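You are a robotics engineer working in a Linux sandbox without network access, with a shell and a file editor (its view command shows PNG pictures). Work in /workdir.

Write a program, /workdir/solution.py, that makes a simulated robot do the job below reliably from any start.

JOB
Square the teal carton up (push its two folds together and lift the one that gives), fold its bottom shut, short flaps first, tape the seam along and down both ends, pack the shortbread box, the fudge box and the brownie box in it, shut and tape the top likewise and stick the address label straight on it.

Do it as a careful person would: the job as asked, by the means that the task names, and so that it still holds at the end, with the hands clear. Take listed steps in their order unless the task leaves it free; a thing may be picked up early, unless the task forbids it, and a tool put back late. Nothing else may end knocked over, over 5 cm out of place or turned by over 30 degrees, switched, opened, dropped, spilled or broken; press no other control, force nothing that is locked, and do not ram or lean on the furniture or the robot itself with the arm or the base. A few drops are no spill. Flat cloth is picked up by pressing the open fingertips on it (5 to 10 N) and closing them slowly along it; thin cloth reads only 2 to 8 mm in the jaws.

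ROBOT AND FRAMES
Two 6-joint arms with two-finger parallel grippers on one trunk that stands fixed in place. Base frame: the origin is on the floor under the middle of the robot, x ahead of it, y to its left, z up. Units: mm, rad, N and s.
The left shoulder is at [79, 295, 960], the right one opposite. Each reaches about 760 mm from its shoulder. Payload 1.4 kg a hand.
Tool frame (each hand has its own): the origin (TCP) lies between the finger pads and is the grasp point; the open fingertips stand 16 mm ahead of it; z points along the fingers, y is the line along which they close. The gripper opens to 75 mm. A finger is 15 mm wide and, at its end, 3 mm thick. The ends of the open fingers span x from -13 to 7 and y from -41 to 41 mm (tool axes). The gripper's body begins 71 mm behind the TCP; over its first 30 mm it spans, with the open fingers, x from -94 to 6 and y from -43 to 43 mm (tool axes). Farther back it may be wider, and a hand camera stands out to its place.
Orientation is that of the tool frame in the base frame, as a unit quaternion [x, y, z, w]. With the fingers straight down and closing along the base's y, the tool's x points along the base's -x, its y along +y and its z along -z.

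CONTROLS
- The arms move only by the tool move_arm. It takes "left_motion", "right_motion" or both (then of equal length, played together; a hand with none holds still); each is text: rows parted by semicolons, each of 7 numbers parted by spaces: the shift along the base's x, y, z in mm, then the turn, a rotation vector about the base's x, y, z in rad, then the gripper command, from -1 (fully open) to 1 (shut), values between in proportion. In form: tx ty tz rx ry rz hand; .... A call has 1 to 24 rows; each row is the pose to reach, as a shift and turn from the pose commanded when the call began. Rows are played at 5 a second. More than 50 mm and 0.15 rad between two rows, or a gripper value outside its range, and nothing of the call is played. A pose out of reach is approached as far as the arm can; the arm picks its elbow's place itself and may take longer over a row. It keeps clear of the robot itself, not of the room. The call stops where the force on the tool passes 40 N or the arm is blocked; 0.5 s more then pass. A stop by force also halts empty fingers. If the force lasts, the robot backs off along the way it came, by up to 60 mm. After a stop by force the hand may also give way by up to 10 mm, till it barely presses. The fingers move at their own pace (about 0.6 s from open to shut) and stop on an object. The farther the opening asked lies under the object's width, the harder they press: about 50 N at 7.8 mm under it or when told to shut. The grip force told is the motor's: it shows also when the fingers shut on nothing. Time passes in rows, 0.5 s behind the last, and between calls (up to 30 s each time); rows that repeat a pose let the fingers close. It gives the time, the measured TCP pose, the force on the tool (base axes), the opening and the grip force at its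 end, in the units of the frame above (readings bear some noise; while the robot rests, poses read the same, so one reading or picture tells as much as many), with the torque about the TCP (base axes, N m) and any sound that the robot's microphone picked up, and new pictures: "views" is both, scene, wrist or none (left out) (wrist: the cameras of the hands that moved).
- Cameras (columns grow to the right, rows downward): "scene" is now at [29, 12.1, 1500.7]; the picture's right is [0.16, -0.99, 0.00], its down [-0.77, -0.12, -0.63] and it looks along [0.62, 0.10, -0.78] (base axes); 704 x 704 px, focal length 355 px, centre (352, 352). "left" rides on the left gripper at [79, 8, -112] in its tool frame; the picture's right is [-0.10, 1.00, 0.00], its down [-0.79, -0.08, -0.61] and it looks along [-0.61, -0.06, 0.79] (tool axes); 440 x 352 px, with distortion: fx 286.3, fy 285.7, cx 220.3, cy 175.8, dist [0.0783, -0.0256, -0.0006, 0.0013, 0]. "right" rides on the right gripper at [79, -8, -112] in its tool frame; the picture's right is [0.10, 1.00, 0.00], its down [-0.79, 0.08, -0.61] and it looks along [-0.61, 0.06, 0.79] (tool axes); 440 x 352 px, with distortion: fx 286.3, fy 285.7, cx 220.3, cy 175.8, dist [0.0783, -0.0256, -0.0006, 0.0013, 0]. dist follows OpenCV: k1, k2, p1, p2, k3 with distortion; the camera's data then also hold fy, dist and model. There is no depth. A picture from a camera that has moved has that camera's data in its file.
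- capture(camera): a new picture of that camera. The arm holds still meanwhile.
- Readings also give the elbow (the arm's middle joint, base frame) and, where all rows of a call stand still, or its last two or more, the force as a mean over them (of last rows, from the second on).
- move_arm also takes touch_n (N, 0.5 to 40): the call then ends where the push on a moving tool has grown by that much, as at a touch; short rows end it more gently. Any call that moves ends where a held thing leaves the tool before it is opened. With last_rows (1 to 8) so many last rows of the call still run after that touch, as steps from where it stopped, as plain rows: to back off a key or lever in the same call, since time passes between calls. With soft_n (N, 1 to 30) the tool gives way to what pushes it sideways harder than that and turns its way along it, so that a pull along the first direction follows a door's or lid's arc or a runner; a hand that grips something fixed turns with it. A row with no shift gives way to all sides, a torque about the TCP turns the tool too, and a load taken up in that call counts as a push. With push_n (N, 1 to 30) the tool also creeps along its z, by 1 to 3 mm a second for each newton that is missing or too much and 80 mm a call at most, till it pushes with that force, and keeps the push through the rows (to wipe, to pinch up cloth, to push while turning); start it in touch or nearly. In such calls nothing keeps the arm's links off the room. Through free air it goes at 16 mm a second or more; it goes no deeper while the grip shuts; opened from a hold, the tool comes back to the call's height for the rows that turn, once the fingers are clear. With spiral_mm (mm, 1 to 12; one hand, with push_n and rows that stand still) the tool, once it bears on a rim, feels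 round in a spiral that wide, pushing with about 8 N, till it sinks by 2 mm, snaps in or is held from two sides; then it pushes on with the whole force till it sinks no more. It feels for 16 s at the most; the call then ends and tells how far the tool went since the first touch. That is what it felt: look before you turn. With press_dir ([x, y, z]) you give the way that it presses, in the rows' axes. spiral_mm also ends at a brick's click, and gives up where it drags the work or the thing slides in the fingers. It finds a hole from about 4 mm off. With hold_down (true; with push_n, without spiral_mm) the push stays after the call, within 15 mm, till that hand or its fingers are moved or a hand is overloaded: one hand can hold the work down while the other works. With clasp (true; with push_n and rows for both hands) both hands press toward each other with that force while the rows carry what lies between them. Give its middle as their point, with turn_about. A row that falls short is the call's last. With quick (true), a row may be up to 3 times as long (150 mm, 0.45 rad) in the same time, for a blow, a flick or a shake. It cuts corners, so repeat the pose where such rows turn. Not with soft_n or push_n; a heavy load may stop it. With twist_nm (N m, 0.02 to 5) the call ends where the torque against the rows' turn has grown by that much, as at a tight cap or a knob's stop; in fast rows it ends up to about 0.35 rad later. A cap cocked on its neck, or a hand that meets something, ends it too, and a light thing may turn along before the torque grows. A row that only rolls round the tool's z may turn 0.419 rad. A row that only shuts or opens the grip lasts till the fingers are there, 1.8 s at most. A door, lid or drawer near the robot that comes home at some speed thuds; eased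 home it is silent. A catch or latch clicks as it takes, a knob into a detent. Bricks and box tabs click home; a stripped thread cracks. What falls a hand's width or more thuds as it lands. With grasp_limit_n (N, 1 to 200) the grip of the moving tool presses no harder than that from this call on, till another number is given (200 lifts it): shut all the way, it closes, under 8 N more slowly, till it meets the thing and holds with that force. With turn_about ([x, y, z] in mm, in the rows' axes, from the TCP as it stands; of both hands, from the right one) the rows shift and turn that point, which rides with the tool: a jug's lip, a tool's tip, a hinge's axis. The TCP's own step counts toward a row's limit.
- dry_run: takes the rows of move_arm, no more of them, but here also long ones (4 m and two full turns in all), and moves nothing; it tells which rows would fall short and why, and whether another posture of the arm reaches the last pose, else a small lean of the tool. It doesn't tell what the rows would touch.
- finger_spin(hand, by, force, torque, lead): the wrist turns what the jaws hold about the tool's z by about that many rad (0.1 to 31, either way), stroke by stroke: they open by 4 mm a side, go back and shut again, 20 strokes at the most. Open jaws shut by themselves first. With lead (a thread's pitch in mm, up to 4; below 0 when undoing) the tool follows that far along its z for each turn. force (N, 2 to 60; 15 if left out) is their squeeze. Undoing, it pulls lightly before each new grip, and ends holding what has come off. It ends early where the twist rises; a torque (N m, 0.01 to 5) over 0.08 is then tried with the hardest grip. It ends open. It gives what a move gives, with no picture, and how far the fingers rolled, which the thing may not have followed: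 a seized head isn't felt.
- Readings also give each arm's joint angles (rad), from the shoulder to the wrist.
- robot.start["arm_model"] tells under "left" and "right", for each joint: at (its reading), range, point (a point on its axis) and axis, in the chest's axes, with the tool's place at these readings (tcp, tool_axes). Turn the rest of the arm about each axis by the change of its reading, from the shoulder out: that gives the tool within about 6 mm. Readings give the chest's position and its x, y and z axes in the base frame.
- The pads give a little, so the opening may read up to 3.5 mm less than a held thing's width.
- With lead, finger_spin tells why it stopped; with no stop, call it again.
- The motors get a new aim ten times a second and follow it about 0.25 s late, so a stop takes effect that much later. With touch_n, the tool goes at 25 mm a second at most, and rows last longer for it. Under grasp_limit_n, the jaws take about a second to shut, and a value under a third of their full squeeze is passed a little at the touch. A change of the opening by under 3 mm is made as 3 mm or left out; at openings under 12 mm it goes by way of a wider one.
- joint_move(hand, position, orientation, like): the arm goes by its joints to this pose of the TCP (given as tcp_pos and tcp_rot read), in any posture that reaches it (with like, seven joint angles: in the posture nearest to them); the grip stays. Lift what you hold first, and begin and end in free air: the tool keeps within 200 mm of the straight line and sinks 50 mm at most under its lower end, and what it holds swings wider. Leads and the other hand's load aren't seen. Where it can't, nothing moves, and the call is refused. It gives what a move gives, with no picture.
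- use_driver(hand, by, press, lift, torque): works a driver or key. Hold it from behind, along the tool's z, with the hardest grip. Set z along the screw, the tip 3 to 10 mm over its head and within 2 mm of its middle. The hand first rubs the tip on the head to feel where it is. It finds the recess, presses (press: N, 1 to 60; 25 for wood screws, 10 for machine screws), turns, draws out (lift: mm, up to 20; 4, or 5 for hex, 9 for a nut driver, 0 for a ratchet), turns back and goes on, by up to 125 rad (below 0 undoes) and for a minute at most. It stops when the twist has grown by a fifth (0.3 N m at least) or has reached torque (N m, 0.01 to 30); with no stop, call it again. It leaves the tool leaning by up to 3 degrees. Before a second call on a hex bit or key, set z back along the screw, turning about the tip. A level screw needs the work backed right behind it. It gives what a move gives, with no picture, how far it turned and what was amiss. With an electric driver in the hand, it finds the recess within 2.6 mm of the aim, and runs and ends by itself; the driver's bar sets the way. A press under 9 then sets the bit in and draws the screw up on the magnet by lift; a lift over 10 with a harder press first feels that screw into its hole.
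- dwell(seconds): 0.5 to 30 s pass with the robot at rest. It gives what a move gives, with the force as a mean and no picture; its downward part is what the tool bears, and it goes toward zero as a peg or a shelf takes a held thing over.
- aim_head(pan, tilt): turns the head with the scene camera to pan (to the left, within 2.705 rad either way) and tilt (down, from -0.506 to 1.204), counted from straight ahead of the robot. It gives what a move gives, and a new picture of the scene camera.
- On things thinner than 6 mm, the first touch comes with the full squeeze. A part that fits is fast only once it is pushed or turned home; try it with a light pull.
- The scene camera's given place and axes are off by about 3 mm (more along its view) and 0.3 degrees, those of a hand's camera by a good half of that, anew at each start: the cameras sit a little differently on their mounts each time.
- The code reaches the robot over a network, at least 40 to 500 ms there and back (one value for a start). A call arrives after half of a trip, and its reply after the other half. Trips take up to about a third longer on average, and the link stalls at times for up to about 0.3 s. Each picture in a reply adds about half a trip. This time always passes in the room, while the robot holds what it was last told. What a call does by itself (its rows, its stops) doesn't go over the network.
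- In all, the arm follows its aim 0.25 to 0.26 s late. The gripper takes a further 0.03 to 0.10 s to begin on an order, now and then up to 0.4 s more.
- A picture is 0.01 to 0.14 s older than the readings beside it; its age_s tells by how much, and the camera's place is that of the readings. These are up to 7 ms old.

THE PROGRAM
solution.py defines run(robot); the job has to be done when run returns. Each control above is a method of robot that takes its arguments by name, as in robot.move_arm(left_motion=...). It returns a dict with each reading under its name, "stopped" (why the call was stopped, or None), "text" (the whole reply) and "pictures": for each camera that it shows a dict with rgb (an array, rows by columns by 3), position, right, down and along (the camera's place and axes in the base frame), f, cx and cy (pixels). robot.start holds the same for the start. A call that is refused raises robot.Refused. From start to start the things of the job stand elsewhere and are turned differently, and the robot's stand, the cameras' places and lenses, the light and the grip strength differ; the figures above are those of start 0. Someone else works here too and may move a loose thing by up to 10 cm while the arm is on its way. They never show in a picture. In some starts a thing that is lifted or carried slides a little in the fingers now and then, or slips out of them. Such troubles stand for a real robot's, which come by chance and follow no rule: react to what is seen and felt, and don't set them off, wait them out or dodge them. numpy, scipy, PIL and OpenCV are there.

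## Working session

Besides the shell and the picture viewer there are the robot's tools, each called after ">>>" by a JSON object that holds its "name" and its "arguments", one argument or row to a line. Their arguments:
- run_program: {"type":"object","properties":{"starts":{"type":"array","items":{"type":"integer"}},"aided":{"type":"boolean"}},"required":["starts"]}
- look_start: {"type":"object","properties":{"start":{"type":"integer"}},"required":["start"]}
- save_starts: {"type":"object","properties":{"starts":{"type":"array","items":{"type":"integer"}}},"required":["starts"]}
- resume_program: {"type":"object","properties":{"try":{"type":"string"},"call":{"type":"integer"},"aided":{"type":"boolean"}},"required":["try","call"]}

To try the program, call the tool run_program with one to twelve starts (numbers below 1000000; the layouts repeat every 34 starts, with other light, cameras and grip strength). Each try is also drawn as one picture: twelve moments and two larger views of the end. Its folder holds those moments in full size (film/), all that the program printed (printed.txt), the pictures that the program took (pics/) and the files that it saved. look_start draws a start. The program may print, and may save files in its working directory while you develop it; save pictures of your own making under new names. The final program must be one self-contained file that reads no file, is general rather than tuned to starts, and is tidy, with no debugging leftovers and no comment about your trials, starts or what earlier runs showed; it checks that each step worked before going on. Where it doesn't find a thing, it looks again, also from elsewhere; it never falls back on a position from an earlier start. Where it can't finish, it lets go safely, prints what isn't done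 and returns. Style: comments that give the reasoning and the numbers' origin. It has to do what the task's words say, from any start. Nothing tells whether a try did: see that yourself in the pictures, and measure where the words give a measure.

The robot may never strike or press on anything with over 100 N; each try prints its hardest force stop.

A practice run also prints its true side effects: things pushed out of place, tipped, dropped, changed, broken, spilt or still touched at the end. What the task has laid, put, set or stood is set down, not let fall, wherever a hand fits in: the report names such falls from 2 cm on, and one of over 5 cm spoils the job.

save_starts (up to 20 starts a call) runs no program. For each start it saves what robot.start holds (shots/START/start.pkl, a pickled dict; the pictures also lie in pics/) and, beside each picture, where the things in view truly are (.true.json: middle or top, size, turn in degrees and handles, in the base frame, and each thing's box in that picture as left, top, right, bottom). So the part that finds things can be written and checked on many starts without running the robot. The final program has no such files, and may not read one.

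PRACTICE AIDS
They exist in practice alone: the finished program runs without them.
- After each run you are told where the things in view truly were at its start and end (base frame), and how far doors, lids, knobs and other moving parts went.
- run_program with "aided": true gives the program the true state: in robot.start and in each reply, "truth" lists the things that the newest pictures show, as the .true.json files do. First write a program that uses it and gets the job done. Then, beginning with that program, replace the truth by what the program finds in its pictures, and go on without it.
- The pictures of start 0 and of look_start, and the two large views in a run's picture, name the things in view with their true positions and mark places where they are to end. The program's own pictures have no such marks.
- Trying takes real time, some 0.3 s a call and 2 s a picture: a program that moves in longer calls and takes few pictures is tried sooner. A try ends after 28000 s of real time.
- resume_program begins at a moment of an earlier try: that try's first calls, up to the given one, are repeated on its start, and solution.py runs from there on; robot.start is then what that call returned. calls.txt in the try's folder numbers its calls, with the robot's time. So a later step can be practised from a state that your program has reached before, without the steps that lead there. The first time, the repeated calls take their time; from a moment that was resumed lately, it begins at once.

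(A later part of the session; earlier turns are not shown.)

```bash
cd /workdir; cat v2/d_eyes.py
```

```text
# ------------------------------------------------------------------ vision
# A thing is a list of parts: (block, colour of its two z faces, colour of its other faces).
# It is found by laying that model over the picture and drawing its outline onto the colour edges.

# Hue and its spread (degrees) and the saturation that counts in full, measured after white balance.
COLOURS = {'teal': (180, 28, 0.3), 'yellow': (47, 18, 0.3), 'pink': (335, 30, 0.14), 'blue': (211, 28, 0.2),
           'red': (2, 20, 0.3), 'tan': (29, 20, 0.25)}


def project(lens, eye, R, points):
    fx, fy, cx, cy, (k1, k2, p1, p2, k3) = lens
    local = (points - eye) @ R
    u, v = np.moveaxis(local[..., :2] / np.maximum(local[..., 2:], 1), -1, 0)
    r2 = np.minimum(u * u + v * v, 1.5)
    gain = 1 + r2 * (k1 + r2 * (k2 + r2 * k3))
    return np.stack([fx * (u * gain + 2 * p1 * u * v + p2 * (r2 + 2 * u * u)) + cx,
                     fy * (v * gain + 2 * p2 * u * v + p1 * (r2 + 2 * v * v)) + cy], -1)


def first_hit(eye, rays, parts):
    """The colour that each ray meets first ('' for none), how many ray lengths away, and on which part."""
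    R = vec([b.R for b, *_ in parts])
    start = vec([(eye - b.middle) @ b.R for b, *_ in parts])[:, None]
    half = vec([b.size / 2 for b, *_ in parts])[:, None]
    along = rays @ R + 1e-12
    enter, leave = (-np.sign(along) * half - start) / along, (np.sign(along) * half - start) / along
    depth = np.where((enter.max(2) < leave.min(2)) & (enter.max(2) > 0), enter.max(2), np.inf)
    nearest, each = depth.argmin(0), np.arange(len(rays))
    colours = np.array([part[1:] for part in parts], 'U8')[nearest, 1 * (enter[nearest, each].argmax(1) != 2)]
    return np.where(np.isfinite(depth.min(0)), colours, ''), depth.min(0), nearest


class View:
    """A picture with its camera's corrected place; hidden marks the pixels that the arms cover."""

    def __init__(self, picture, eye, R):
        self.eye, self.R = eye, R
        # The given centre counts from the picture's corner, the array from its first pixel's middle.
        self.lens = (picture['f'], picture.get('fy', picture['f']), picture['cx'] - 0.5, picture['cy'] - 0.5, picture.get('dist', [0] * 5))
        rgb = cv2.GaussianBlur(np.float32(picture['rgb']), (0, 0), 0.6)
        # The table, the fingers and the walls are grey: they give the white balance.
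        sample = rgb[::4, ::4].reshape(-1, 3)
        grey = sample[(np.ptp(sample, axis=1) < 0.25 * sample.max(1)) & (sample.min(1) > 60) & (sample.max(1) < 245)]
        cast = np.median(grey / grey.mean(1, keepdims=True), 0) if len(grey) > 100 else np.ones(3)
        # Highlights are squeezed toward pure white whatever the cast, so they are spread out again first.
        self.rgb = np.float32(np.stack([np.interp(rgb[..., i], (0, 190, 235, 255), (0, 190 / k, 245 / k ** 0.6, 300)) for i, k in enumerate(cast)], -1))
        self.hidden = np.zeros(rgb.shape[:2], np.uint8)
        self.maps = {}

    def pixels(self, points):
        return project(self.lens, self.eye, self.R, points)

    def hide_balls(self, centres, radii):
        depth = (centres - self.eye) @ self.R[:, 2]
        for centre, radius, d in zip(centres, radii, depth):
            if d > radius + 20:
                size = self.lens[0] * (radius + 8) * norm(centre - self.eye) / d ** 2
                cv2.circle(self.hidden, tuple(np.int32(self.pixels(centre)).tolist()), int(size), 1, -1)

    def hide_hull(self, points):
        hull = cv2.convexHull(np.int32(self.pixels(points)))
        cv2.fillConvexPoly(self.hidden, hull, 1)
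        cv2.polylines(self.hidden, [hull], True, 1, 9)

    def map(self, colour):
        """For each pixel, how much it looks like the colour (0 to 1) and how much light of that colour it has."""
        if colour not in self.maps:
            r, g, b = cv2.split(self.rgb)
            across, up, bright = r - (g + b) / 2, 0.866 * (g - b), (r + g + b) / 3
            strength = np.hypot(across, up) / (bright + 15)
            if colour == 'white':
                like = np.clip(1.5 - strength / 0.16, 0, 1) * np.clip(bright / 255, 0, 1) ** 2
                light = np.minimum(np.minimum(r, g), b) ** 3 / 255 ** 2  # the feeder under the label is nearly as bright
            else:
                hue, spread, full = COLOURS[colour]
                off = wrap(np.degrees(np.arctan2(up, across)) - hue, 360) / spread
                like = np.clip(1.5 - 1.5 * off ** 2, 0, 1) * np.clip(1.4 * strength / full - 0.4, 0, 1)
                light = across * np.cos(rad(hue)) + up * np.sin(rad(hue))
                if colour == 'teal':  # in daylight the bright table is bluish enough to outdo the dark card
                    light = light - abs(up)
            self.maps[colour] = np.float32(like), np.float32(np.maximum(light, 0))
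        return self.maps[colour]

    @staticmethod
    def read(image, pixels, outside=0):
        """Values at a table of pixels."""
        return cv2.remap(image, np.float32(pixels), None, cv2.INTER_LINEAR, borderValue=outside)

    def seen(self, pixels):
        return self.read(self.hidden, pixels, 1) == 0

    def outline(self, parts, spacing):
        """Points on the parts' edges, about so many pixels apart, that border on one of the colours.

        Gives for each its part, its place in that part, the way out of the colour (3D, one pixel long) and the colour.
        """
        owner, local, along = [], [], []
        for i, (block, *_) in enumerate(parts):
            scale = self.lens[0] / norm(block.middle - self.eye)
            for k in range(3):
                count = int(round(block.size[k] * scale / spacing))
                shares = (np.arange(count) + 0.5) / max(count, 1) - 0.5
                points = [np.roll([s, a, b], k) for s in shares for a in (-0.5, 0.5) for b in (-0.5, 0.5)]
                owner, local, along = owner + [i] * len(points), local + points, along + [block.R[:, k]] * len(points)
        owner, local = np.array(owner, int), vec(local).reshape(-1, 3)
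        rays = places(parts, owner, local) - self.eye
        out = unit(np.cross(vec(along).reshape(-1, 3), rays)) * norm(rays)[:, None] / self.lens[0]
        (plus, d1, _), (minus, d2, _) = [first_hit(self.eye, rays + s * 0.05 * out, parts) for s in (1, -1)]
        on_top = abs(np.minimum(d1, d2) - 1) < 0.002
        found = []
        for sign, inner, outer in ((1, minus, plus), (-1, plus, minus)):
            # Narrow gaps don't show, and narrow strips of a part mostly lie in the shade; but a flap's pale cut edge does show.
            within, _, part = first_hit(self.eye, rays - sign * 5 * unit(out), parts)
            beside, beyond = [first_hit(self.eye, rays + sign * far * out, parts)[0] for far in (0.9, 2.5)]
            keep = on_top & ~np.isin(inner, ('', 'cut')) & (inner != outer) & (within == inner) & (part == owner) & ((beyond != inner) | (beside == 'cut'))
            found.append((owner[keep], local[keep], sign * out[keep], inner[keep]))
        return [np.concatenate(column) for column in zip(*found)]

    def edges(self, parts, reach, spacing=6):
        """Where the outline's points are in the picture, looking so many pixels to both sides.

        Gives part, place, normal, the pixel found, and whether one was.
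        """
        owner, local, out, colour = self.outline(parts, spacing)
        points = places(parts, owner, local)
        here = self.pixels(points)
        normal = unit(self.pixels(points + out) - here)
        steps = np.arange(-reach - 3, reach + 3.1, 0.5)
        lines = here[:, None] + steps[:, None] * normal[:, None]
        keep = self.seen(lines)[:, len(steps) // 2 - 6:len(steps) // 2 + 7].all(1) if len(lines) else np.zeros(0, bool)
        owner, local, normal, here, lines, colour = [v[keep] for v in (owner, local, normal, here, lines, colour)]
        if not len(lines):
            return owner, local, normal, here, np.zeros(0, bool)
        like, light = np.zeros((2,) + lines.shape[:2])
        for name in set(colour):
            like[colour == name], light[colour == name] = [self.read(m, lines[colour == name]) for m in self.map(name)]

        def mean(values, side):
            return sum(values[:, 6 + side * k:len(steps) - 6 + side * k] for k in (1, 2, 3, 4)) / 4
        drop = mean(like, -1) * (mean(light, -1) - mean(light, 1)) / (mean(light, -1) + 15)
        drop = drop * self.seen(lines + 3 * normal[:, None])[:, 6:-6]
        best = np.argmax(drop * (1 - 0.3 * abs(steps[6:-6]) / reach), 1)
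        # To a fraction of a pixel, the edge is the centre of the light's fall nearby.
        around = best[:, None] + np.arange(1, 11)
        fall = np.minimum(np.diff(np.take_along_axis(light, around, 1), axis=1), 0) ** 2 + 1e-6
        shift = (fall * (steps[around[:, 1:]] - 0.25)).sum(1) / fall.sum(1)
        return owner, local, normal, here + shift[:, None] * normal, drop[np.arange(len(best)), best] > 0.15

    def likeness(self, parts, moves, grain=1.0):
        """How well the picture shows the parts' outline, for each of the moves (functions of points)."""
        owner, local, out, colour = self.outline(parts, 8 * grain)
        points, total, count = places(parts, owner, local), 0, 0
        for name in set(colour):
            like = cv2.GaussianBlur(self.map(name)[0], (0, 0), 1.2 * grain)
            inner, outer = [self.pixels(moves((points + s * grain * out)[colour == name])) for s in (-1.5, 3.5)]
            seen = self.seen(inner) & self.seen(outer)
            total = total + (seen * (self.read(like, inner) - self.read(like, outer))).sum(1)
            count = count + seen.sum(1)
        return total / np.maximum(count, 0.6 * len(points) + 1)

    def coverage(self, parts):
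        """The share of the parts' outline that is in the picture and not behind an arm."""
        owner, local, *_ = self.outline(parts, 6)
        return self.seen(self.pixels(places(parts, owner, local))[None]).mean() if len(owner) else 0.0

    def amount(self, colour, points):
        """How much the visible ones of these points look like the colour."""
        pixels = self.pixels(vec(points).reshape(1, -1, 3))
        seen = self.seen(pixels)
        return (self.read(self.map(colour)[0], pixels) * seen).sum() / max(seen.sum(), 1)


def places(parts, owner, local):
    middle, R, size = [vec([getattr(b, key) for b, *_ in parts])[owner] for key in ('middle', 'R', 'size')]
    return middle + (R @ (local * size)[..., None])[..., 0]


def refine(views, stage, first, doubt, reaches, grain=0.5, start=None):
    """The numbers that lay the model best over the pictures, and for each the share of its outline that is there.

    stage(x) gives the parts, and may place the views' cameras; doubt tells how well the first guess is known.
    """
    first, doubt = vec(first), vec(doubt)
    x = vec(first if start is None else start)
    for reach in reaches:
        parts = stage(x)
        edges = [view.edges(parts, reach) for view in views]

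        def misses(x):
            parts = stage(x)
            return np.concatenate([((view.pixels(places(parts, owner, local)) - pixel) * normal).sum(1)
                                   for view, (owner, local, normal, pixel, _) in zip(views, edges)])
        miss, found = misses(x), np.concatenate([e[4] for e in edges])
        slope = np.column_stack([(misses(x + 0.001 * d) - miss) * 1000 for d in np.diag(doubt)])
        step = np.zeros(len(x))
        for scale in np.geomspace(reach, max(grain, reach / 4), 6):
            weight = found / (1 + ((miss + slope @ step) / scale) ** 2) / (3 * grain) ** 2  # neighbours err alike
            step = -np.linalg.solve(slope.T * weight @ slope + np.eye(len(x)), slope.T * weight @ miss + (x - first) / doubt)
        x = x + step * doubt
    good = np.split(found & (abs(misses(x)) < 2.4 * grain), np.cumsum([len(e[4]) for e in edges])[:-1])
    return x, vec([g.sum() / max(len(g), 12) for g in good])


def search(view, model, around, span, turn, grain):
    """The likeliest x, y and yaw for model(x, y, yaw), within span (mm) and turn (rad) of a guess: one for each range of yaws."""
    middle = vec(*around[:2], TABLE)
    pace = 2.5 * grain * norm(middle - view.eye) / view.lens[0]
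    size = max(norm(b.corners()[:, :2] - around[:2]).max() for b, *_ in model(*around))
    line = np.linspace(-span, span, 2 * int(span / pace) + 1)
    shifts = vec([[x, y, 0] for x in line for y in line])
    yaws = around[2] + np.linspace(-turn, turn, 2 * int(turn * size / pace) + 1)
    found = []
    for group in np.array_split(yaws, min(len(yaws), 1 + int(6 * turn))):  # the outline hardly changes within a third of a radian
        parts = model(*around[:2], group.mean())
        for yaws in np.array_split(group, 1 + len(group) * len(shifts) // 20000):
            turns = spin(2, group.mean() - yaws)
            like = view.likeness(parts, lambda p: (((p - middle) @ turns)[:, None] + middle + shifts[:, None]).reshape(-1, *p.shape), grain)
            like = like - np.tile(0.02 * (norm(shifts) / span) ** 2, len(yaws))  # where the picture leaves it open, the guess holds
            i, j = divmod(np.argmax(like), len(shifts))
            found.append((np.max(like), *(around[:2] + shifts[j, :2]), yaws[i]))
    return vec(sorted(found, reverse=True))[:, 1:]


def spots(view, colour, height, size, edge):
    """Where on the table, at that height, a colour stands out most within a square of the size.

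    In glare the table's own rim looks white, so white counts only well within it.
    """
    x, y = np.meshgrid(np.arange(edge - 20, edge + DEPTH + 20, 4.0), np.arange(-720, 560, 4.0), indexing='ij')
    pixels = view.pixels(np.stack([x, y, np.full_like(x, TABLE + height)], -1))
    like = view.read(view.map(colour)[0], pixels) * view.seen(pixels)
    amount = cv2.blur(like, (size // 4,) * 2, borderType=cv2.BORDER_CONSTANT)
    amount = cv2.GaussianBlur(amount - cv2.blur(like, (size // 2,) * 2, borderType=cv2.BORDER_REPLICATE), (0, 0), size / 24)
    if colour == 'white':
        amount[(x < edge + 100) | (y < -300)] = 0
    found = []
    while len(found) < 4 and amount.max() > 0.015:
        i = np.unravel_index(amount.argmax(), x.shape)
        found.append((x[i], y[i]))
        amount[np.hypot(x - x[i], y - y[i]) < 0.8 * size] = 0
    return found


def fit(view, model, around, span, turn):
    """x, y and yaw of a thing that lies near a guess, and the share of its visible outline that fits the picture."""
    grain = max(1, 1.5 * view.lens[0] / norm(vec(*around[:2], TABLE) - view.eye))  # no finer than 1.5 mm

    def stage(v):  # a flat view also shows by how much its camera's height is off
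        return [(block.placed(v[3] * Z, np.eye(3)), *colours) for block, *colours in model(*v[:3])]
    found = [refine([view], stage, np.r_[first, 0], (10, 10, 0.2, 1.5), np.int32(grain * vec(5, 3, 2.4)), 0.6 * grain)
             for first in search(view, model, vec(around), span, turn, grain)[:4]]
    x, shares = max(found, key=lambda fitted: fitted[1][0])
    return x[:3], shares[0]


def table_edge(view):
    """The x of the table's front edge, where the dark floor gives way to the light top."""
    x, y = np.meshgrid(np.arange(170, 480, 2.0), np.arange(-450, 450, 6.0), indexing='ij')
    light = view.read(view.rgb.max(2), view.pixels(np.stack([x, y, np.full_like(x, TABLE)], -1)))
    profile = np.median(light, 1)
    return x[3 + np.argmax(profile[6:] / (profile[:-6] + 30)), 0]


def mount(hand):
    """A hand camera's place and axes in the tool's axes, from the fingertips, as the robot's data give them."""
    place = vec(79, 7.9 * SIDE[hand], -128.3)
    along = vec(0, 0, -25.6) - place
    return place, axes(along, x=cross(along, Z))


FINGER = vec([[x, y, -back] for back, x0 in ((0, -8), (22, -25), (70, -92)) for x in (x0, 7) for y in (0, 3 + 0.29 * back)])
LIMB_BALLS = vec([[0, 0, z, 62] for z in (0, 70, 140, 210)])  # the upper arm


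class Eyes:
    """The three cameras. The scene camera's head is aimed once, so that its error stays the same."""

    def __init__(self, arms):
        self.arms = arms
        self.error = {camera: np.zeros(6) for camera in ('scene',) + HANDS}  # of each one's place and axes

    def place(self, view):
        (eye, R), error = view.given, self.error[view.camera]
        if view.camera != 'scene':
            tip, tool = forward(view.camera, view.joints + self.arms.zero[view.camera])
            place, turn = mount(view.camera)
            eye, R = tip + tool @ place, tool @ turn
        view.eye, view.R = eye + R @ error[:3], R @ from_vector(error[3:])

    def look(self, camera='scene'):
        arms = self.arms
        picture = arms.note(arms.robot.capture(camera=camera))['pictures'][camera]
        view = View(picture, vec(picture['position']), axes(vec(picture['along']), x=vec(picture['right'])))
        view.camera, view.given = camera, (view.eye, view.R)
        view.joints = None if camera == 'scene' else arms.read_joints(camera)
        self.place(view)
        for hand in HANDS:
            q, width = arms.joints(hand), arms.opening(hand)
            (top, upper), _, _, (tip, R) = links(hand, q)
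            for side in (-1, 1):
                if camera in (hand, 'scene') or (tip - view.eye) @ view.R[:, 2] > 110:
                    view.hide_hull(tip + ((FINGER + width / 2 * Y) * (1, side, 1)) @ R.T)
            if hand == camera:
                view.hidden[266:] = 1  # the gripper's body
            else:
                view.hide_balls(arm_balls(hand, q[None], vec([width]))[0], np.minimum(RADII, 52))
                view.hide_balls(top + LIMB_BALLS[:, :3] @ upper.T, LIMB_BALLS[:, 3])
        return view

    def calibrate(self, views, flat):
        """The joints' zero errors and the cameras', from pictures of the flat carton."""
        errors = *self.error.values(), *self.arms.zero.values()

        def stage(x):
            for error, value in zip(errors, x[3:].reshape(5, 6)):
                error[:] = value
            for view in views:
                self.place(view)
            return carton_parts(flat.but(x=x[0], y=x[1], yaw=x[2]))
        # The scene camera is up to 25 mm off along its view. Its one picture counts as four, since its edges are the sharpest.
        scene, camera, joints = np.r_[3, 3, 15, rad([0.3] * 3)], np.r_[1.2, 1.2, 1.8, rad([0.15] * 3)], rad([1, 1, 1, 2.5, 2.5, 3.5])
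        doubt = np.r_[20, 20, 0.05, scene, camera, camera, joints, joints]
        first = np.r_[flat.x, flat.y, flat.yaw, np.zeros(30)]
        x, shares = refine(views + views[:1] * 3, stage, first, doubt, (40, 30, 20, 12, 8, 6, 5), 1.5, first + np.r_[0, 0, 0, np.ravel(errors)])
        stage(x)
        return flat.but(x=x[0], y=x[1], yaw=x[2]), shares


def look_key(hand, at, turn, dip, distance, roll, width=0.0):
    """A hand's camera looks at a point: over the shut fingers, or between the open ones."""
    sight = heading(azimuth(at - shoulder(hand)) + turn, dip)
    R = axes(sight, x=-Z) @ spin(2, roll) @ spin(1, rad(37.7 if width else 21))
    return Key(at - distance * sight - R @ mount(hand)[0], R, width)


def plan_look(at, distance, blocks, screens, avoid):
    """The hand and key for a steep view of a point, past the screens, and from elsewhere than the places to avoid."""
    def margins(hand, v):
        key = look_key(hand, at, *v)
        eye = key.p + key.R @ mount(hand)[0]
        free = min([b.distance(np.linspace(at, eye, 8)[1:]).min() for b in screens], default=99)
        anew = min([norm(unit(eye - at) - unit(other - at)) for other in avoid], default=1)
        return np.r_[rate({hand: [key]}, blocks, spare=0) - 10, 35 * v[1], 35 + (distance - v[2]) / 4, free - 25, 10 + 40 * anew]
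    firsts = [(0, 0.8), (0, 1.2)] + [(-0.8, 0.9), (0.8, 0.9)] * bool(avoid)
    choices = [(hand, [*first, distance, 0], [-1.2, 0.6, distance - 20, -1.5], [1.2, 1.5, distance + 80, 1.5]) for hand in HANDS for first in firsts]
    hand, v, _ = best_of(margins, choices, 50, 2)
    return hand, look_key(hand, at, *v)


def calibration_keys(hand, flat, blocks, near):
    """Views of the flat carton, whole or of its corners, from postures that differ as much as may be."""
    rng = np.random.default_rng(0)
    points = [flat.middle + near * flat.R @ vec(*rng.choice((-1, 1), 2) * (150, 95), 0) for _ in range(300)]
    ways = rng.uniform([-1.2, 0.65, 200 if near else 300, -1.9], [1.2, 1.45, 240 if near else 380, 1.9], (300, 4))
    keys = [look_key(hand, at, *way, 75) for at, way in zip(points, ways)]
    q, _, room = solve(hand, keys)
    good = [i for i in np.flatnonzero(room > 0.2) if rate({hand: [keys[i]]}, blocks, spare=0).min() > 20]
    chosen = [good[np.argmin(norm(q[good] - q[good].mean(0)))]]
    while len(chosen) < 4:
        chosen.append(good[np.argmax(cdist(q[good], q[chosen]).min(1))])
    return [keys[i] for i in chosen]


def carton_parts(c):
    """The carton's panels; the four flaps of a shut end show as one."""
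    shut = [end for end in (BOTTOM, TOP) if min(c.flaps[end, wall] for wall in WALLS) > rad(85)]
    R = axes(c.R[:, 1], x=c.R[:, 0])
    # The one on the table is only seen from inside; it must not cover the walls' lower edges.
    lids = [Block(c.middle + end * RIM['long'] * R[:, 2], R, vec(LONG, SHORT, CARD) + vec(2, 2, 0) * CARD * (end * R[2, 2] > -0.5)) for end in shut]
    panels = [(b, 'teal', 'cut' if c.turns and name not in WALLS else '') for name, b in c.panels().items() if name[0] not in shut]
    return [(block, 'teal', '') for block in lids] + panels


def disc(middle, radius, height):
    """A wheel about z, as six spokes."""
    return [Block(middle, spin(2, a), (1.97 * radius, 0.53 * radius, height)) for a in np.arange(6) * np.pi / 6]


GUN_PARTS = ([(HANDLE, 'red', 'red')] + [(b, 'red', 'red') for b in disc((-113, 58, 2), 36, 50)]
             + [(b, 'tan', '') for b in disc((-113, 58, 0), 55, 48)])


def gun_parts(roller, G):
    return [(block.placed(roller, G), *colours) for block, *colours in GUN_PARTS]


# What is looked for on the table: its model, its colour with the height and width at which that lies, and how it may be turned.
LOOKS = {'carton': (lambda *v: carton_parts(flat_at(*v)), 'teal', 8, 260, -np.pi / 2, rad(50)),
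         'tape gun': (lambda *v: gun_parts(*gun_at(*v)), 'red', 50, 120, 0.5, np.pi / 2),
         'label': (lambda *v: [(label_at(*v), 'white', '')], 'white', 75, 64, 0, rad(45)),
         'tray': (lambda *v: [(tray_at(*v), 'tan', 'tan')], 'tan', 16, 200, 0, rad(10))}
for box, paint in zip(BOXES, ('yellow', 'pink', 'blue')):
    LOOKS[box] = (lambda *v, box=box, paint=paint: [(box_at(box, *v), paint, paint)], paint, 25, 80, 0, np.pi / 2)


def handle_parts(*place):
    """From close by only the gun's handle is to be trusted: the roll's face may mirror the light."""
    return gun_parts(*gun_at(*place))[:1]


def find(view, name, edge):
    """Places on the table where a thing may lie, the likeliest first, each with the share of its whole outline that fits."""
    model, colour, height, size, yaw, turn = LOOKS[name]
    found = [fit(view, model, (*spot, yaw), 0.2 * size + 15, turn) for spot in spots(view, colour, height, size, edge)]
    found = [(place, share * view.coverage(model(*place))) for place, share in found]
    return sorted([f for f in found if f[1] > 0.2], key=lambda f: -f[1])


def fit_carton(view, c, span, turn):
    """The carton near where it is thought to be, with the angles of the flaps that stand up.

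    Until its short flaps are folded, it may spring back out of square.
    """
    flaps = [name for name, angle in c.flaps.items() if c.turns % 2 and name[0] == upper_end(c) and angle < rad(65)]
    flaps += [(BOTTOM, 'back')] * bool(c.turns == 0 and c.flaps[BOTTOM, 'back'])
    loose = (BOTTOM, 'left') in flaps or (c.turns == 0 and c.shear > rad(15))

    def state(x, y, yaw, shear=c.shear, *angles):
        return c.but(yaw=yaw, shear=shear, flaps={**c.flaps, **dict(zip(flaps, angles))}).moved_to(vec(x, y))
    place = search(view, lambda *v: carton_parts(state(*v)), vec(*c.middle[:2], c.yaw), span, turn, 1.5)[0]
    x, shares = refine([view], lambda v: carton_parts(state(*v)), np.r_[place, c.shear, [c.flaps[name] for name in flaps]],
                       np.r_[10, 10, 0.1, 0.1 if loose else 1e-4, [0.12] * len(flaps)], (7, 5, 3, 2), 0.6)
    return state(*x), shares[0]


def likeliest(view, states, span, turn):
    """Of several states of the carton, the one that fits best; in a near tie, the first."""
    fits = [fit_carton(view, c, span, turn) for c in states]
    return max(fits, key=lambda fitted: fitted[1] + 0.03 * (fitted is fits[0]))
```

```bash
cd /workdir; cat v2/g_pack.py v2/z_dev.py; cat tmp/x4.py; cat tmp/sweep.py
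```

```text
# ----------------------------------------------------------------- packing

SLOTS = {'shortbread box': (28, 39, rad(14)), 'fudge box': (47, -24, 0), 'brownie box': (52, -24, 0)}
GRIP_DEPTH = 14.0  # fingertips under a box's top: any deeper and the wrist would come between the flaps


def box_key(box, way, along, pitch, width=0.0, depth=None):
    """The jaws across a box, so far from its middle; way says toward which end the camera points."""
    ahead, up = way * box.R[:, 0], box.R[:, 2]
    R = axes(ahead * np.sin(pitch) - up * np.cos(pitch), x=ahead)
    return Key(box.middle + along * ahead + (box.size[2] / 2 - (depth or box.size[2] - 13)) * up, R, width)


def box_held(box, key):
    """Balls that cover a box in the hand."""
    points = [box.at(x, y, 0) for x in np.linspace(-1, 1, 4) * (box.size[0] / 2 - 12) for y in (-12, 12)]
    return np.column_stack([(points - key.p) @ key.R, np.full(8, box.size[2] / 2)])


def slot(c, name, end):
    """A box's place in the carton. All lie flat, since the short flaps are bent down to 38 mm over the floor.

    The fingers thicken by 16 degrees, so the first box is leant to get it near the far wall.
    """
    along, across, lean = SLOTS[name]
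    length, size = c.R[:, 0], vec(BOXES[name])
    middle = c.middle + end * along * length + across * cross(Z, length)
    middle[2] = TABLE + 2 * CARD + size[2] / 2 + 25 * lean + 1
    return Block(middle, spin(2, c.yaw) @ spin(0, lean), size)


def pack_keys(c, name, end, out, pitch):
    """Down between the flaps, the fingertips so far out from the carton's middle toward the camera's side."""
    place, length, width = slot(c, name, end), c.R[:, 0], cross(Z, c.R[:, 0])
    key = pack_grip(place, name, end, out, pitch, 0)
    lengthwise, across = [((c.middle - place.middle) @ a) * a for a in (length, width)]
    entry = from_vector(rad(16) * length) @ spin(2, c.yaw) @ place.R.T @ key.R  # the wrist can't point straight down so high
    return [key.but(178 * Z + 0.4 * lengthwise + 0.7 * across, R=entry), key.but(120 * Z + 0.1 * lengthwise + 0.6 * across),
            key.but(85 * Z + 0.5 * across), key.but(50 * Z), key]


def pack_grip(box, name, way, out, pitch, width=75.0):
    return box_key(box, way, out - SLOTS[name][0], pitch, width, GRIP_DEPTH)


def plan_pack(c, box, name, ends, things):
    def margins(way, v):
        grip = pack_grip(box, name, way[0], *v)
        return np.r_[rate({'right': [grip, grip.but(45 * Z)]}, things + c.blocks()),
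                     rate({'right': pack_keys(c, name, way[1], *v)[::2]}, things), 40 - abs(v[0] - 40)]
    return best_of(margins, [((take, end), [40, 0.27], [36, 0.22], [50, 0.36]) for take in (1, -1) for end in ends], 25)


def pick_key(box, way, along, pitch, skew, lean):
    """A far box is taken askew; it turns into the jaws as they shut."""
    key = box_key(box, way, along, pitch, 75)
    return key.but(R=spin(2, skew) @ from_vector(lean * box.R[:, 0]) @ key.R)


def plan_pick(hand, box, things):
    """The best grip on a box, as nearly square as reach allows."""
    def margins(way, v):
        grip = pick_key(box, way, *v)
        room = rate({hand: [grip, grip.but(50 * Z)]}, things, spare=60) - (7, 0, 0, 0)  # a second look may put the box farther off
        return np.r_[room, 45 - 15 * abs(v[1]), 45 - 2 * abs(v[0] - 12 * v[1])]
    for skew, lean in ((0, 0), (0.2, 0), (0.38, 0.08)):
        choices = [(way, [12 * pitch, pitch, s, t], [-18, -0.87, -skew, -lean], [18, 0.7, skew, lean])
                   for way in (1, -1) for pitch in (-0.8, -0.3, 0.3, 0.7) for s in {-skew, skew} for t in {-lean, lean}]
        plan = best_of(margins, choices, 40, 2)
        if plan[2].min() > 15:
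            break
    return plan


def rake_keys(box, turn, dip):
    """The fingertips reach just over a box's far edge; their slanting backs then wedge it along."""
    ahead = box.R[:, 1] * np.sign(box.R[0, 1])
    z = heading(azimuth(ahead) + turn, dip)
    R = axes(z, y=cross(Z, z))
    edge = box.middle + box.size[1] / 2 * ahead + box.size[2] / 2 * Z - 7 * R[:, 0]
    way = (-20, 45, 0), (8, 8, 0), (7, -8, 1), (-10, -12, 1.5), (-45, -12, 1.5), (-30, 5, 0), (-30, 45, 0)
    return [Key(edge + x * ahead + z * Z, R, max(0, 30 - 60 * abs(turn)), force * R[:, 0]) for x, z, force in way]


def plan_rake(box, things):
    def margins(hand, v):
        return np.r_[rate({hand: rake_keys(box, *v)[:5:2]}, things, spare=25) + (0, 15, 0, 0), 30 * v[1], 30 - 30 * abs(v[0])]
    return best_of(margins, [(hand, [-0.3 * SIDE[hand], 0.6], [-0.6, 0.5], [0.6, 1.2]) for hand in HANDS], 60)


def plan_spot(box, name, hand, grip, things, corner, keep_clear):
    """Where to put a box down, if possible so that the right hand can take it from there for packing."""
    spots = [Block((x, y, box.middle[2]), spin(2, yaw), box.size) for x in np.arange(corner[0] + 40, 600, 20)
             for y in np.arange(corner[1], 330, 20) for yaw in rad(np.arange(0, 360, 20))]
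    outline = vec([[spot.at(x, y, 0) for x in np.linspace(-0.5, 0.5, 4) * box.size[0] for y in (-26, 26)] for spot in spots])
    room = np.min([b.distance(outline).min(1) - 8 for b in things + keep_clear] + [outline[..., 0].min(1) - corner[0] + 10], 0)
    spots, room = [s for s, r in zip(spots, room) if r > 0], room[room > 0]
    puts = [box_key(spot, *grip, 75) for spot in spots]
    takes = [[pack_grip(spot, name, way, 40, 0.25) for spot in spots] for way in (1, -1)]

    def reach(hand, keys):
        return 100 * np.minimum(solve(hand, keys)[2], solve(hand, [k.but(45 * Z) for k in keys])[2])

    def worth(put, take):
        return np.minimum(put, 25) + 5 * np.minimum(put - 8, 0) + np.clip(take, -60, 25)

    def closely(i):
        put = rate({hand: [puts[i], puts[i].but(45 * Z)]}, things, spare=60).min()
        take = max(rate({'right': [keys[i], keys[i].but(45 * Z)]}, things).min() for keys in takes)
        return worth(min(room[i], put), take)
    rough = worth(np.minimum(room, reach(hand, puts)), np.maximum(*[reach('right', keys) for keys in takes])) + 0.02 * np.minimum(room, 80)
    i = max(np.argsort(-rough)[:80], key=closely)
    return spots[i], closely(i)


def plan_relay(box, name, things, corner, keep_clear):
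    """Hand, grip and new place for a box; None if neither hand gets hold of it."""
    plans = []
    for hand in HANDS:
        way, v, margin = plan_pick(hand, box, things)
        if margin.min() > 0:
            spot, worth = plan_spot(box, name, hand, (way, *v[:2]), things, corner, keep_clear)
            plans.append((worth + 2 * min(margin.min(), 20), hand, way, v, spot))
    return max(plans, key=lambda plan: plan[0], default=None)

import pickle,traceback,builtins
np.set_printoptions(precision=2,suppress=True,linewidth=170)
I=lambda v: ','.join('%d'%round(x) for x in np.ravel(v))
MARK=None; UPTO=99
LOGF=open('log.txt','a'); JOB=[None]; LOOKED=[]; TRUTH={}
def log(*a): builtins.print('%d'%JOB[0].arms.robot.n,*a,file=LOGF,flush=True)
class Count:
    def __init__(s,r,n=0): s.r=r; s.n=n; s.start=r.start; s.Refused=r.Refused
    def __getattr__(s,k):
        def f(**kw):
            s.n+=1; r=getattr(s.r,k)(**kw); h=[l for l in r['text'].splitlines() if l.startswith('heard')]
            if h and 'rip' not in h[0] or r.get('stopped'): log('   !',r.get('stopped'),*h)
            for l in r['text'].splitlines():
                if 'leant' in l or 'out of reach' in l: log('   !',l[:150])
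            if r.get('truth') is not None and k=='capture': TRUTH.clear(); TRUTH.update({t['name']:t for t in r['truth']})
            return r
        return f
CLS={'Key':Key,'Block':Block,'Carton':Carton}
def pack(o):
    if isinstance(o,dict): return {k:pack(v) for k,v in o.items()}
    if isinstance(o,list): return [pack(v) for v in o]
    if type(o).__name__ in CLS: return ('@',type(o).__name__,vars(o))
    return o
def unpack(o):
    if isinstance(o,dict): return {k:unpack(v) for k,v in o.items()}
    if isinstance(o,list): return [unpack(v) for v in o]
    if isinstance(o,tuple) and len(o)==3 and isinstance(o[0],str) and o[0]=='@': x=object.__new__(CLS[o[1]]); x.__dict__.update(o[2]); return x
    return o
def state(job):
    return pack({'arms':{k:v for k,v in vars(job.arms).items() if k not in('robot','reading')},'job':{k:v for k,v in vars(job).items() if k not in('arms','eyes')},'error':job.eyes.error,'reading':{k:v for k,v in job.arms.reading.items() if k.startswith(('left_','right_'))}})
OPP={'front':'back','back':'front','left':'right','right':'left'}
def true_carton(T,c0):
    out=[]
    for swap in (0,1):
        c=c0.but(); P={}; name=lambda w: OPP[w] if swap else w
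        for n,t in T.items():
            w=n.split()
            if not n.startswith('teal carton') or 'centre' not in t: continue
            if n.endswith('flap'): k=(TOP if w[3]=='top' else BOTTOM),name(w[2]); c.flaps[k]=rad(t['now']); P[k]=t['centre']
            elif n.endswith('wall'): c.shear=rad(180-t['now'] if w[2]=='back' else t['now']); P[name(w[2])]=t['centre']
            elif n=='teal carton': P[name('front')]=t['centre']
        def res(v):
            B=c.but(x=v[0],y=v[1],yaw=v[2]).panels()
            return np.r_[np.ravel([B[k].middle[:2]-p[:2] for k,p in P.items()]),0.01*(v[0]-c0.x),0.01*(v[1]-c0.y),3*(v[2]-c0.yaw)]
        r=least_squares(res,[c.x,c.y,c.yaw]); out.append((r.cost+50*abs(r.x[2]-c0.yaw),c.but(x=r.x[0],y=r.x[1],yaw=r.x[2])))
    return min(out,key=lambda o:o[0])[1]
def true_pose(T,c0):
    c=Carton(0,0,0,0,np.pi/2); P={}
    for n,t in T.items():
        w=n.split()
        if not n.startswith('teal carton') or 'centre' not in t: continue
        if n.endswith('flap'): k=(TOP if w[3]=='top' else BOTTOM),OPP[w[2]]; c.flaps[k]=rad(t['now']); P[k]=t['centre']
        elif n.endswith('wall'): P[OPP[w[2]]]=t['centre']
        elif n=='teal carton': P['back']=t['centre']
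    if len(P)<3: return None
    B=c.own_panels(); a=vec([B[k].middle-c.rise/2 for k in P]); b=vec(list(P.values()))
    r,e=Rotation.align_vectors(b-b.mean(0),a-a.mean(0)); R=r.as_matrix()
    return b.mean(0)-R@a.mean(0),R,'%d/%.0f'%(len(P),e)
def tell(c):
    e=upper_end(c); return '%s y%.0f t%d s%.0f f%s'%(I(c.middle[:2]),np.degrees(c.yaw),c.turns,np.degrees(c.shear),I(np.degrees([c.flaps[e if c.turns%2 else BOTTOM,w] for w in WALLS])))
def true_place(name):
    T=TRUTH
    if name in BOXES and name in T: return I([*T[name]['centre'],T[name]['yaw'],T[name].get('tilt',0)])
    if name=='label' and 'address label' in T: t=T['address label']; return I([*t['centre'],t['yaw']+90])
    if name=='tape gun' and 'red tape gun' in T: t=T['red tape gun']; return I([*(vec(t['centre'])+spin(2,rad(t['yaw']))@(GUN_CENTRE-vec(-141,46,0))),t['yaw']])
def wrapf(owner,name,after=None,before=None):
    f=getattr(owner,name) if owner else globals()[name]
    def g(*a,**k):
        if before: before(*a,**k)
        r=f(*a,**k)
        if after: after(r,*a,**k)
        return r
    setattr(owner,name,g) if owner else globals().__setitem__(name,g)
def looked(v,eyes,cam='scene'):
    LOOKED.append(dict(n=eyes.arms.robot.n,cam=cam,truth=dict(TRUTH),state=pickle.dumps(state(JOB[0])),pic={k:(cv2.imencode('.png',np.asarray(x))[1] if k=='rgb' else x) for k,x in eyes.arms.reading['pictures'][cam].items()}))
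    pickle.dump(LOOKED[-1],open('look_%04d.pkl'%LOOKED[-1]['n'],'wb')); LOOKED.clear()
wrapf(Eyes,'look',looked)
wrapf(Eyes,'calibrate',lambda r,e,*a: log('calib',tell(r[0]),'true',tell(true_carton(TRUTH,r[0])),I(100*r[1]),e.error['scene'][:3].round(1),*[np.degrees(e.arms.zero[h]).round(1) for h in HANDS]))
wrapf(None,'fit_carton',lambda r,v,c,span,turn: log('  carton',span,'%.2f'%r[1],tell(r[0]),'true',tell(true_carton(TRUTH,r[0]))))
wrapf(None,'fit',lambda r,v,m,around,span,turn: span in(20,30,40) and log('  fit',v.camera,span,I([*r[0][:2],np.degrees(r[0][2])]),'%.2f %.2f'%(r[1],v.coverage(m(*r[0])))))
placed=lambda name: name in JOB[0].places and I([*JOB[0].places[name][:2],np.degrees(JOB[0].places[name][2])])
wrapf(Job,'locate',lambda r,j,name: log('locate',name,placed(name),'true',true_place(name)))
wrapf(Job,'look_again',lambda r,j,h,name,*a: log('again',h,name,placed(name),'true',true_place(name)))
wrapf(Job,'hold',before=lambda j,h,w,what,**k: log('  hold',what,j.arms.opening(h)))
wrapf(Job,'see_label',lambda r,j: log('label',I([*r.middle[:2],np.degrees(azimuth(r.R[:,0]))]),'carton',tell(j.c),'true',true_place('label')))
wrapf(None,'taped',lambda r,v,c: log('taped',r,*[I([100*v.amount('teal',[lid(c)+tape_axes(c)@vec(x+dx,y,0) for dx in (-15,0,15) for y in ys]) for ys in ((-8,0,8),(-52,-44,44,52))]) for x in (-80,0,80)]))
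wrapf(None,'stands_up',lambda r,v,c: log('  stands %.2f'%r))
wrapf(Job,'run_tape',lambda r,j: log('strip good',r))
wrapf(Roller,'go',lambda r,s,x,z,p,*a,**k: log('  roll %d,%d,%d'%(x,z,np.degrees(p)),I(s.place()),*[l[6:] for l in s.arms.reading['text'].splitlines() if l.startswith('heard')]))
for nm in 'slide_flat draw_nearer relay pry_flap swing lay_down stand_upright stand centre bend fold_short pivot_gun take_gun put_back shut_long run_tape pack_box take_label let_go'.split():
    if hasattr(Job,nm): wrapf(Job,nm,before=lambda j,*a,nm=nm: log(nm.upper(),*[x for x in a if isinstance(x,str)]))
for nm,pick in dict(plan_pry=lambda r:I(r[1]),plan_swing=lambda r:(I(np.degrees(r[0][:5])),r[1],I(r[2])),plan_pivot=lambda r:I(r[1]),plan_bend=lambda r:(r[0],I(r[2])),plan_short=lambda r:I(r[1]),plan_lay_down=lambda r:I(r[1]),plan_upright=lambda r:(r[0],I(r[2]),r[3]),plan_steady=lambda r:I(r[1]),plan_rake=lambda r:(r[0],r[1],I(r[2])),plan_pack=lambda r:(r[0],I(r[2])),plan_label=lambda r:(r[0],I(r[2])),plan_relay=lambda r:r and (int(r[0]),r[1],r[2],r[3].round(2).tolist(),I(r[4].middle))).items():
    wrapf(None,nm,lambda r,*a,nm=nm,pick=pick,**k: log('  ',nm,pick(r)))
VERB=[0]
wrapf(Job,'run_tape',before=lambda j: log('  seam tip',I(j.arms.pose('left')[0]-j.arms.goal['left'].p),j.arms.opening('left'),j.arms.goal['left'].width))
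def moved(r,arms,*a,**k):
    if VERB[0]:
        for h in HANDS:
            if h in k: g=arms.goal[h]; p,R=arms.pose(h); log('     ',h,'goal',I(g.p),'miss',I(p-g.p),I(np.degrees(to_vector(R@g.R.T))),'F',I(g.force),'w',arms.opening(h))
        if VERB[0]>1:
            JOB[0].eyes.look(); P=true_pose(TRUTH,JOB[0].c)
            log('        true',P and (I(P[0]),'yaw %d roll %d turn %d'%tuple(np.degrees([azimuth(P[1][:,0]),np.arcsin(P[1][2,0]),np.arctan2(-P[1][2,1],P[1][2,2])])),P[2],[I((arms.pose(h)[0]-P[0])@P[1]) for h in HANDS]))
wrapf(Arms,'move',moved)
wrapf(Job,'see_tumbled',lambda r,j,*a,**k: log('tumbled',tell(j.c)))
wrapf(Job,'let_go',before=lambda *a:VERB.__setitem__(0,0))
wrapf(None,'short_state',lambda r,c,h,tip: log('     ',h[0],I([np.degrees(r[0]),r[1]]),I(JOB[0].arms.goal[h].force)))
def print(*a,**k):
    builtins.print(*a,**k)
    if JOB[0]: log('PRINT',*a)
def run(robot):
    first=0
    if MARK is None: job=Job(Count(robot))
    else:
        n,first,st=pickle.loads(MARK); st=unpack(st); r=Count(robot,n); r.start={**st['reading'],**robot.start}
        job=Job(r); job.arms.__dict__.update(st['arms']); job.__dict__.update(st['job']); job.eyes.error=st['error']
    JOB[0]=job; done=[]
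    try:
        if 'prelude' in globals(): prelude(job)
        for i,(name,step) in enumerate(job.steps()):
            if first<=i<UPTO:
                log('=====',i,name,job.arms.reading.get('clock')); step(); done.append('%d:%d'%(i+1,job.arms.robot.n))
                pickle.dump((job.arms.robot.n,i+1,state(job)),open('mark_%d.pkl'%(i+1),'wb'))
    except Exception as e:
        print('TROUBLE',repr(e),[(f.name,f.lineno) for f in traceback.extract_tb(e.__traceback__) if f.name not in('g','<lambda>','run','attempt')])
    print(*done)
    job.arms.robot.aim_head(pan=0,tilt=-0.5)

def moved4(r,arms,*a,**k):
    if VERB4[0] and 'right' in k:
        JOB[0].eyes.look(); c=true_carton(TRUTH,JOB[0].c); g=arms.goal['right']; p,R=arms.pose('right')
        tip=p-R[:,1]*np.sign(R[2,1])*arms.opening('right')/2
        log('     tip-edge(bel)',((tip-flap_edge(JOB[0].c,0))@JOB[0].c.R).round(1),'cmdF',(g.force@c.R).round(1),'push',(arms.push('right')@c.R).round(1),'w',arms.opening('right'),'true',tell(c))
VERB4=[0]
wrapf(Arms,'move',moved4)
wrapf(Job,'pry_flap',lambda *a:VERB4.__setitem__(0,0),lambda *a:VERB4.__setitem__(0,1))
def prelude(job):
    try: job.pry_flap()
    except Trouble as t: print('T',t)
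"""planning-only run of the Job on the layouts: perfect arms, believed = true"""
import sys,traceback
exec(open('/workdir/tmp/lib2.py').read())
class Fake:
    def __init__(s,n):
        s.start=pickle.load(open(f'/workdir/shots/{n}/start.pkl','rb')); s.t=0
        s.P={h:(vec(s.start[h+'_tcp_pos']),Rotation.from_quat(s.start[h+'_tcp_rot']).as_matrix(),-1) for h in SIDE}
    def rep(s):
        r={'stopped':None,'text':'heard rip'}
        for h,(p,R,g) in s.P.items():
            q,_=inverse(h,p+16*R[:,2],R); k=SIDE[h]
            if s.arms and s.arms.pending.get(h) is not None: q=s.arms.pending[h]
            r.update({h+'_tcp_pos':p,h+'_tcp_rot':Rotation.from_matrix(R).as_quat(),h+'_grip_width':37.5*(1-g),h+'_joint angles':[-k*q[0],q[1],0,q[2],q[3],k*q[4]+np.pi/2,-k*q[5]]})
        return r
    arms=None
    def move_arm(s,**kw):
        for h in SIDE:
            if h+'_motion' in kw:
                rows=kw[h+'_motion'].split(';'); v=vec([float(x) for x in rows[-1].split()]); p,R,g=s.P[h]; s.P[h]=(p+v[:3],from_vector(v[3:6])@R,v[6])
        s.t+=0.8+len(rows)/5
        return s.rep()
    def __getattr__(s,k): return lambda **kw:s.rep()
_play=Arms.play
def play(s,rows,o): s.pending={**getattr(s,'pending',{}),**{h:solve(h,[r[-1][3]])[0][0] for h,r in rows.items()}}; s.robot.arms=s; _play(s,rows,o)
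Arms.play=play
LOG=[]
def spy(name,pick):
    f=globals()[name]
    def g(*a,**k):
        r=f(*a,**k); m=pick(r,a)
        if m is not None: LOG.append((name[5:9],m))
        return r
    globals()[name]=g
mn=lambda m:int(np.min(m))
spy('plan_pry',lambda r,a:mn(r[1])); spy('plan_swing',lambda r,a:mn(r[2])); spy('plan_bend',lambda r,a:mn(r[2])); spy('plan_short',lambda r,a:mn(r[1])); spy('plan_lay_down',lambda r,a:mn(r[1])); spy('plan_upright',lambda r,a:r[0][0]+str(mn(r[2]))+' '+I(r[3]*(1,57,100))); spy('plan_steady',lambda r,a:mn(r[1]))
spy('plan_rake',lambda r,a:'%d,%d'%(mn(r[2]),57*r[1][0])); spy('plan_pack',lambda r,a:mn(r[2])); spy('plan_press',lambda r,a:mn(r[2])); spy('plan_label',lambda r,a:mn(r[2])); spy('plan_pivot',lambda r,a:mn(r[1]))
spy('plan_relay',lambda r,a:r and '%s%s>%s:%d'%(a[1][0],r[1][0].upper(),I(r[4].middle[:2]),r[0]))
class Dry(Job):
    def setup(s,n):
        C,B=layout(n); T=LAY[n]; s.edge=T['swirl lollipop']['centre'][0]-158+6; s.c=C; yn=T['swirl lollipop']['centre'][1]-463; yn=yn-60*(yn%50!=45)
        s.true={k:vec(*B[k].middle[:2],azimuth(B[k].R[:,0])) for k in BOXES}; t=T['address label']; s.true['label']=vec(*t['centre'][:2],rad(t['yaw']+90))
        rng=np.random.default_rng(n); s.true['tape gun']=vec(s.edge+220,min(yn-373+rng.uniform(-15,15),C.y-365),rad(5+rng.uniform(-12,12))); s.places['tray']=vec(s.edge+220,yn+463,0); s.yn=yn
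    def find_flat(s): travel(s.arms,[UNKNOWN],**REST)
    def calibrate(s,v,blocks,near):
        for h in HANDS:
            for k in calibration_keys(h,s.c,blocks,near) if FULL else []: s.reach(blocks,**{h:k})
    def locate(s,name):
        p=s.places.pop(name,None); p=s.true[name] if p is None else p
        s.park(blocks=[UNKNOWN])
        if FULL: s.look_at(*p[:2],LOOKS[name][2],200+1.2*LOOKS[name][3])
        s.places[name]=p
    def see_tumbled(s,*st):
        s.park(blocks=[b for c in st for b in c.blocks()]); s.look_at(*st[0].middle[:2],110,380,[vec(29,12,1500)],[b for c in st for b in c.blocks()]); s.see_carton()
    def look_again(s,*a): pass
    def carton_unmoved(s): pass
    def hold(s,*a,**k): pass
    def see_label(s): s.see_carton(); return label_place(s.c)
    def see_carton(s,*st):
        st=st or [s.c]; s.park(blocks=[b for c in st for b in c.blocks()]); s.c=st[0]
    def pry_flap(s):
        keys=plan_pry(s.c,s.things())[0]; s.reach(**{h:k[0] for h,k in keys.items()}); s.arms.move(**{h:k[1:] for h,k in keys.items()}); s.c=with_flap(s.c,RAISED); s.see_carton()
    def attempt(s,step,*a,**k): return step(*a)
Eyes.look=lambda s,c='scene':None
stands_up=lambda *a:0; taped=lambda *a:True; find=lambda *a:[]; fit_carton=lambda v,c,*a:(c,1)
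args=sys.argv[1:]; FULL='full' in args; upto=int(([a[2:] for a in args if a.startswith('to')]+[99])[0])
for n in [int(a) for a in args if a.isdigit()]:
    LOG.clear(); job=Dry(Fake(n)); job.setup(n); t=time.time(); end='ok'
    try:
        for i,(name,step) in enumerate(job.steps()[:upto]): step(); LOG.append(('|',''))
    except Trouble as e: end='FAIL %s %s'%(e,[(f.name,f.lineno) for f in traceback.extract_tb(e.__traceback__)][1:-1])
    print(n,'e%d y%d'%(job.edge,job.yn),I(job.station[:2]),' '.join('%s%s'%(a if a!='rela' else '',b) for a,b in LOG if a=='|' or not isinstance(b,int) or b<12 or a=='pres'),end,'%ds/%ds'%(job.arms.robot.t,time.time()-t),flush=True)
```

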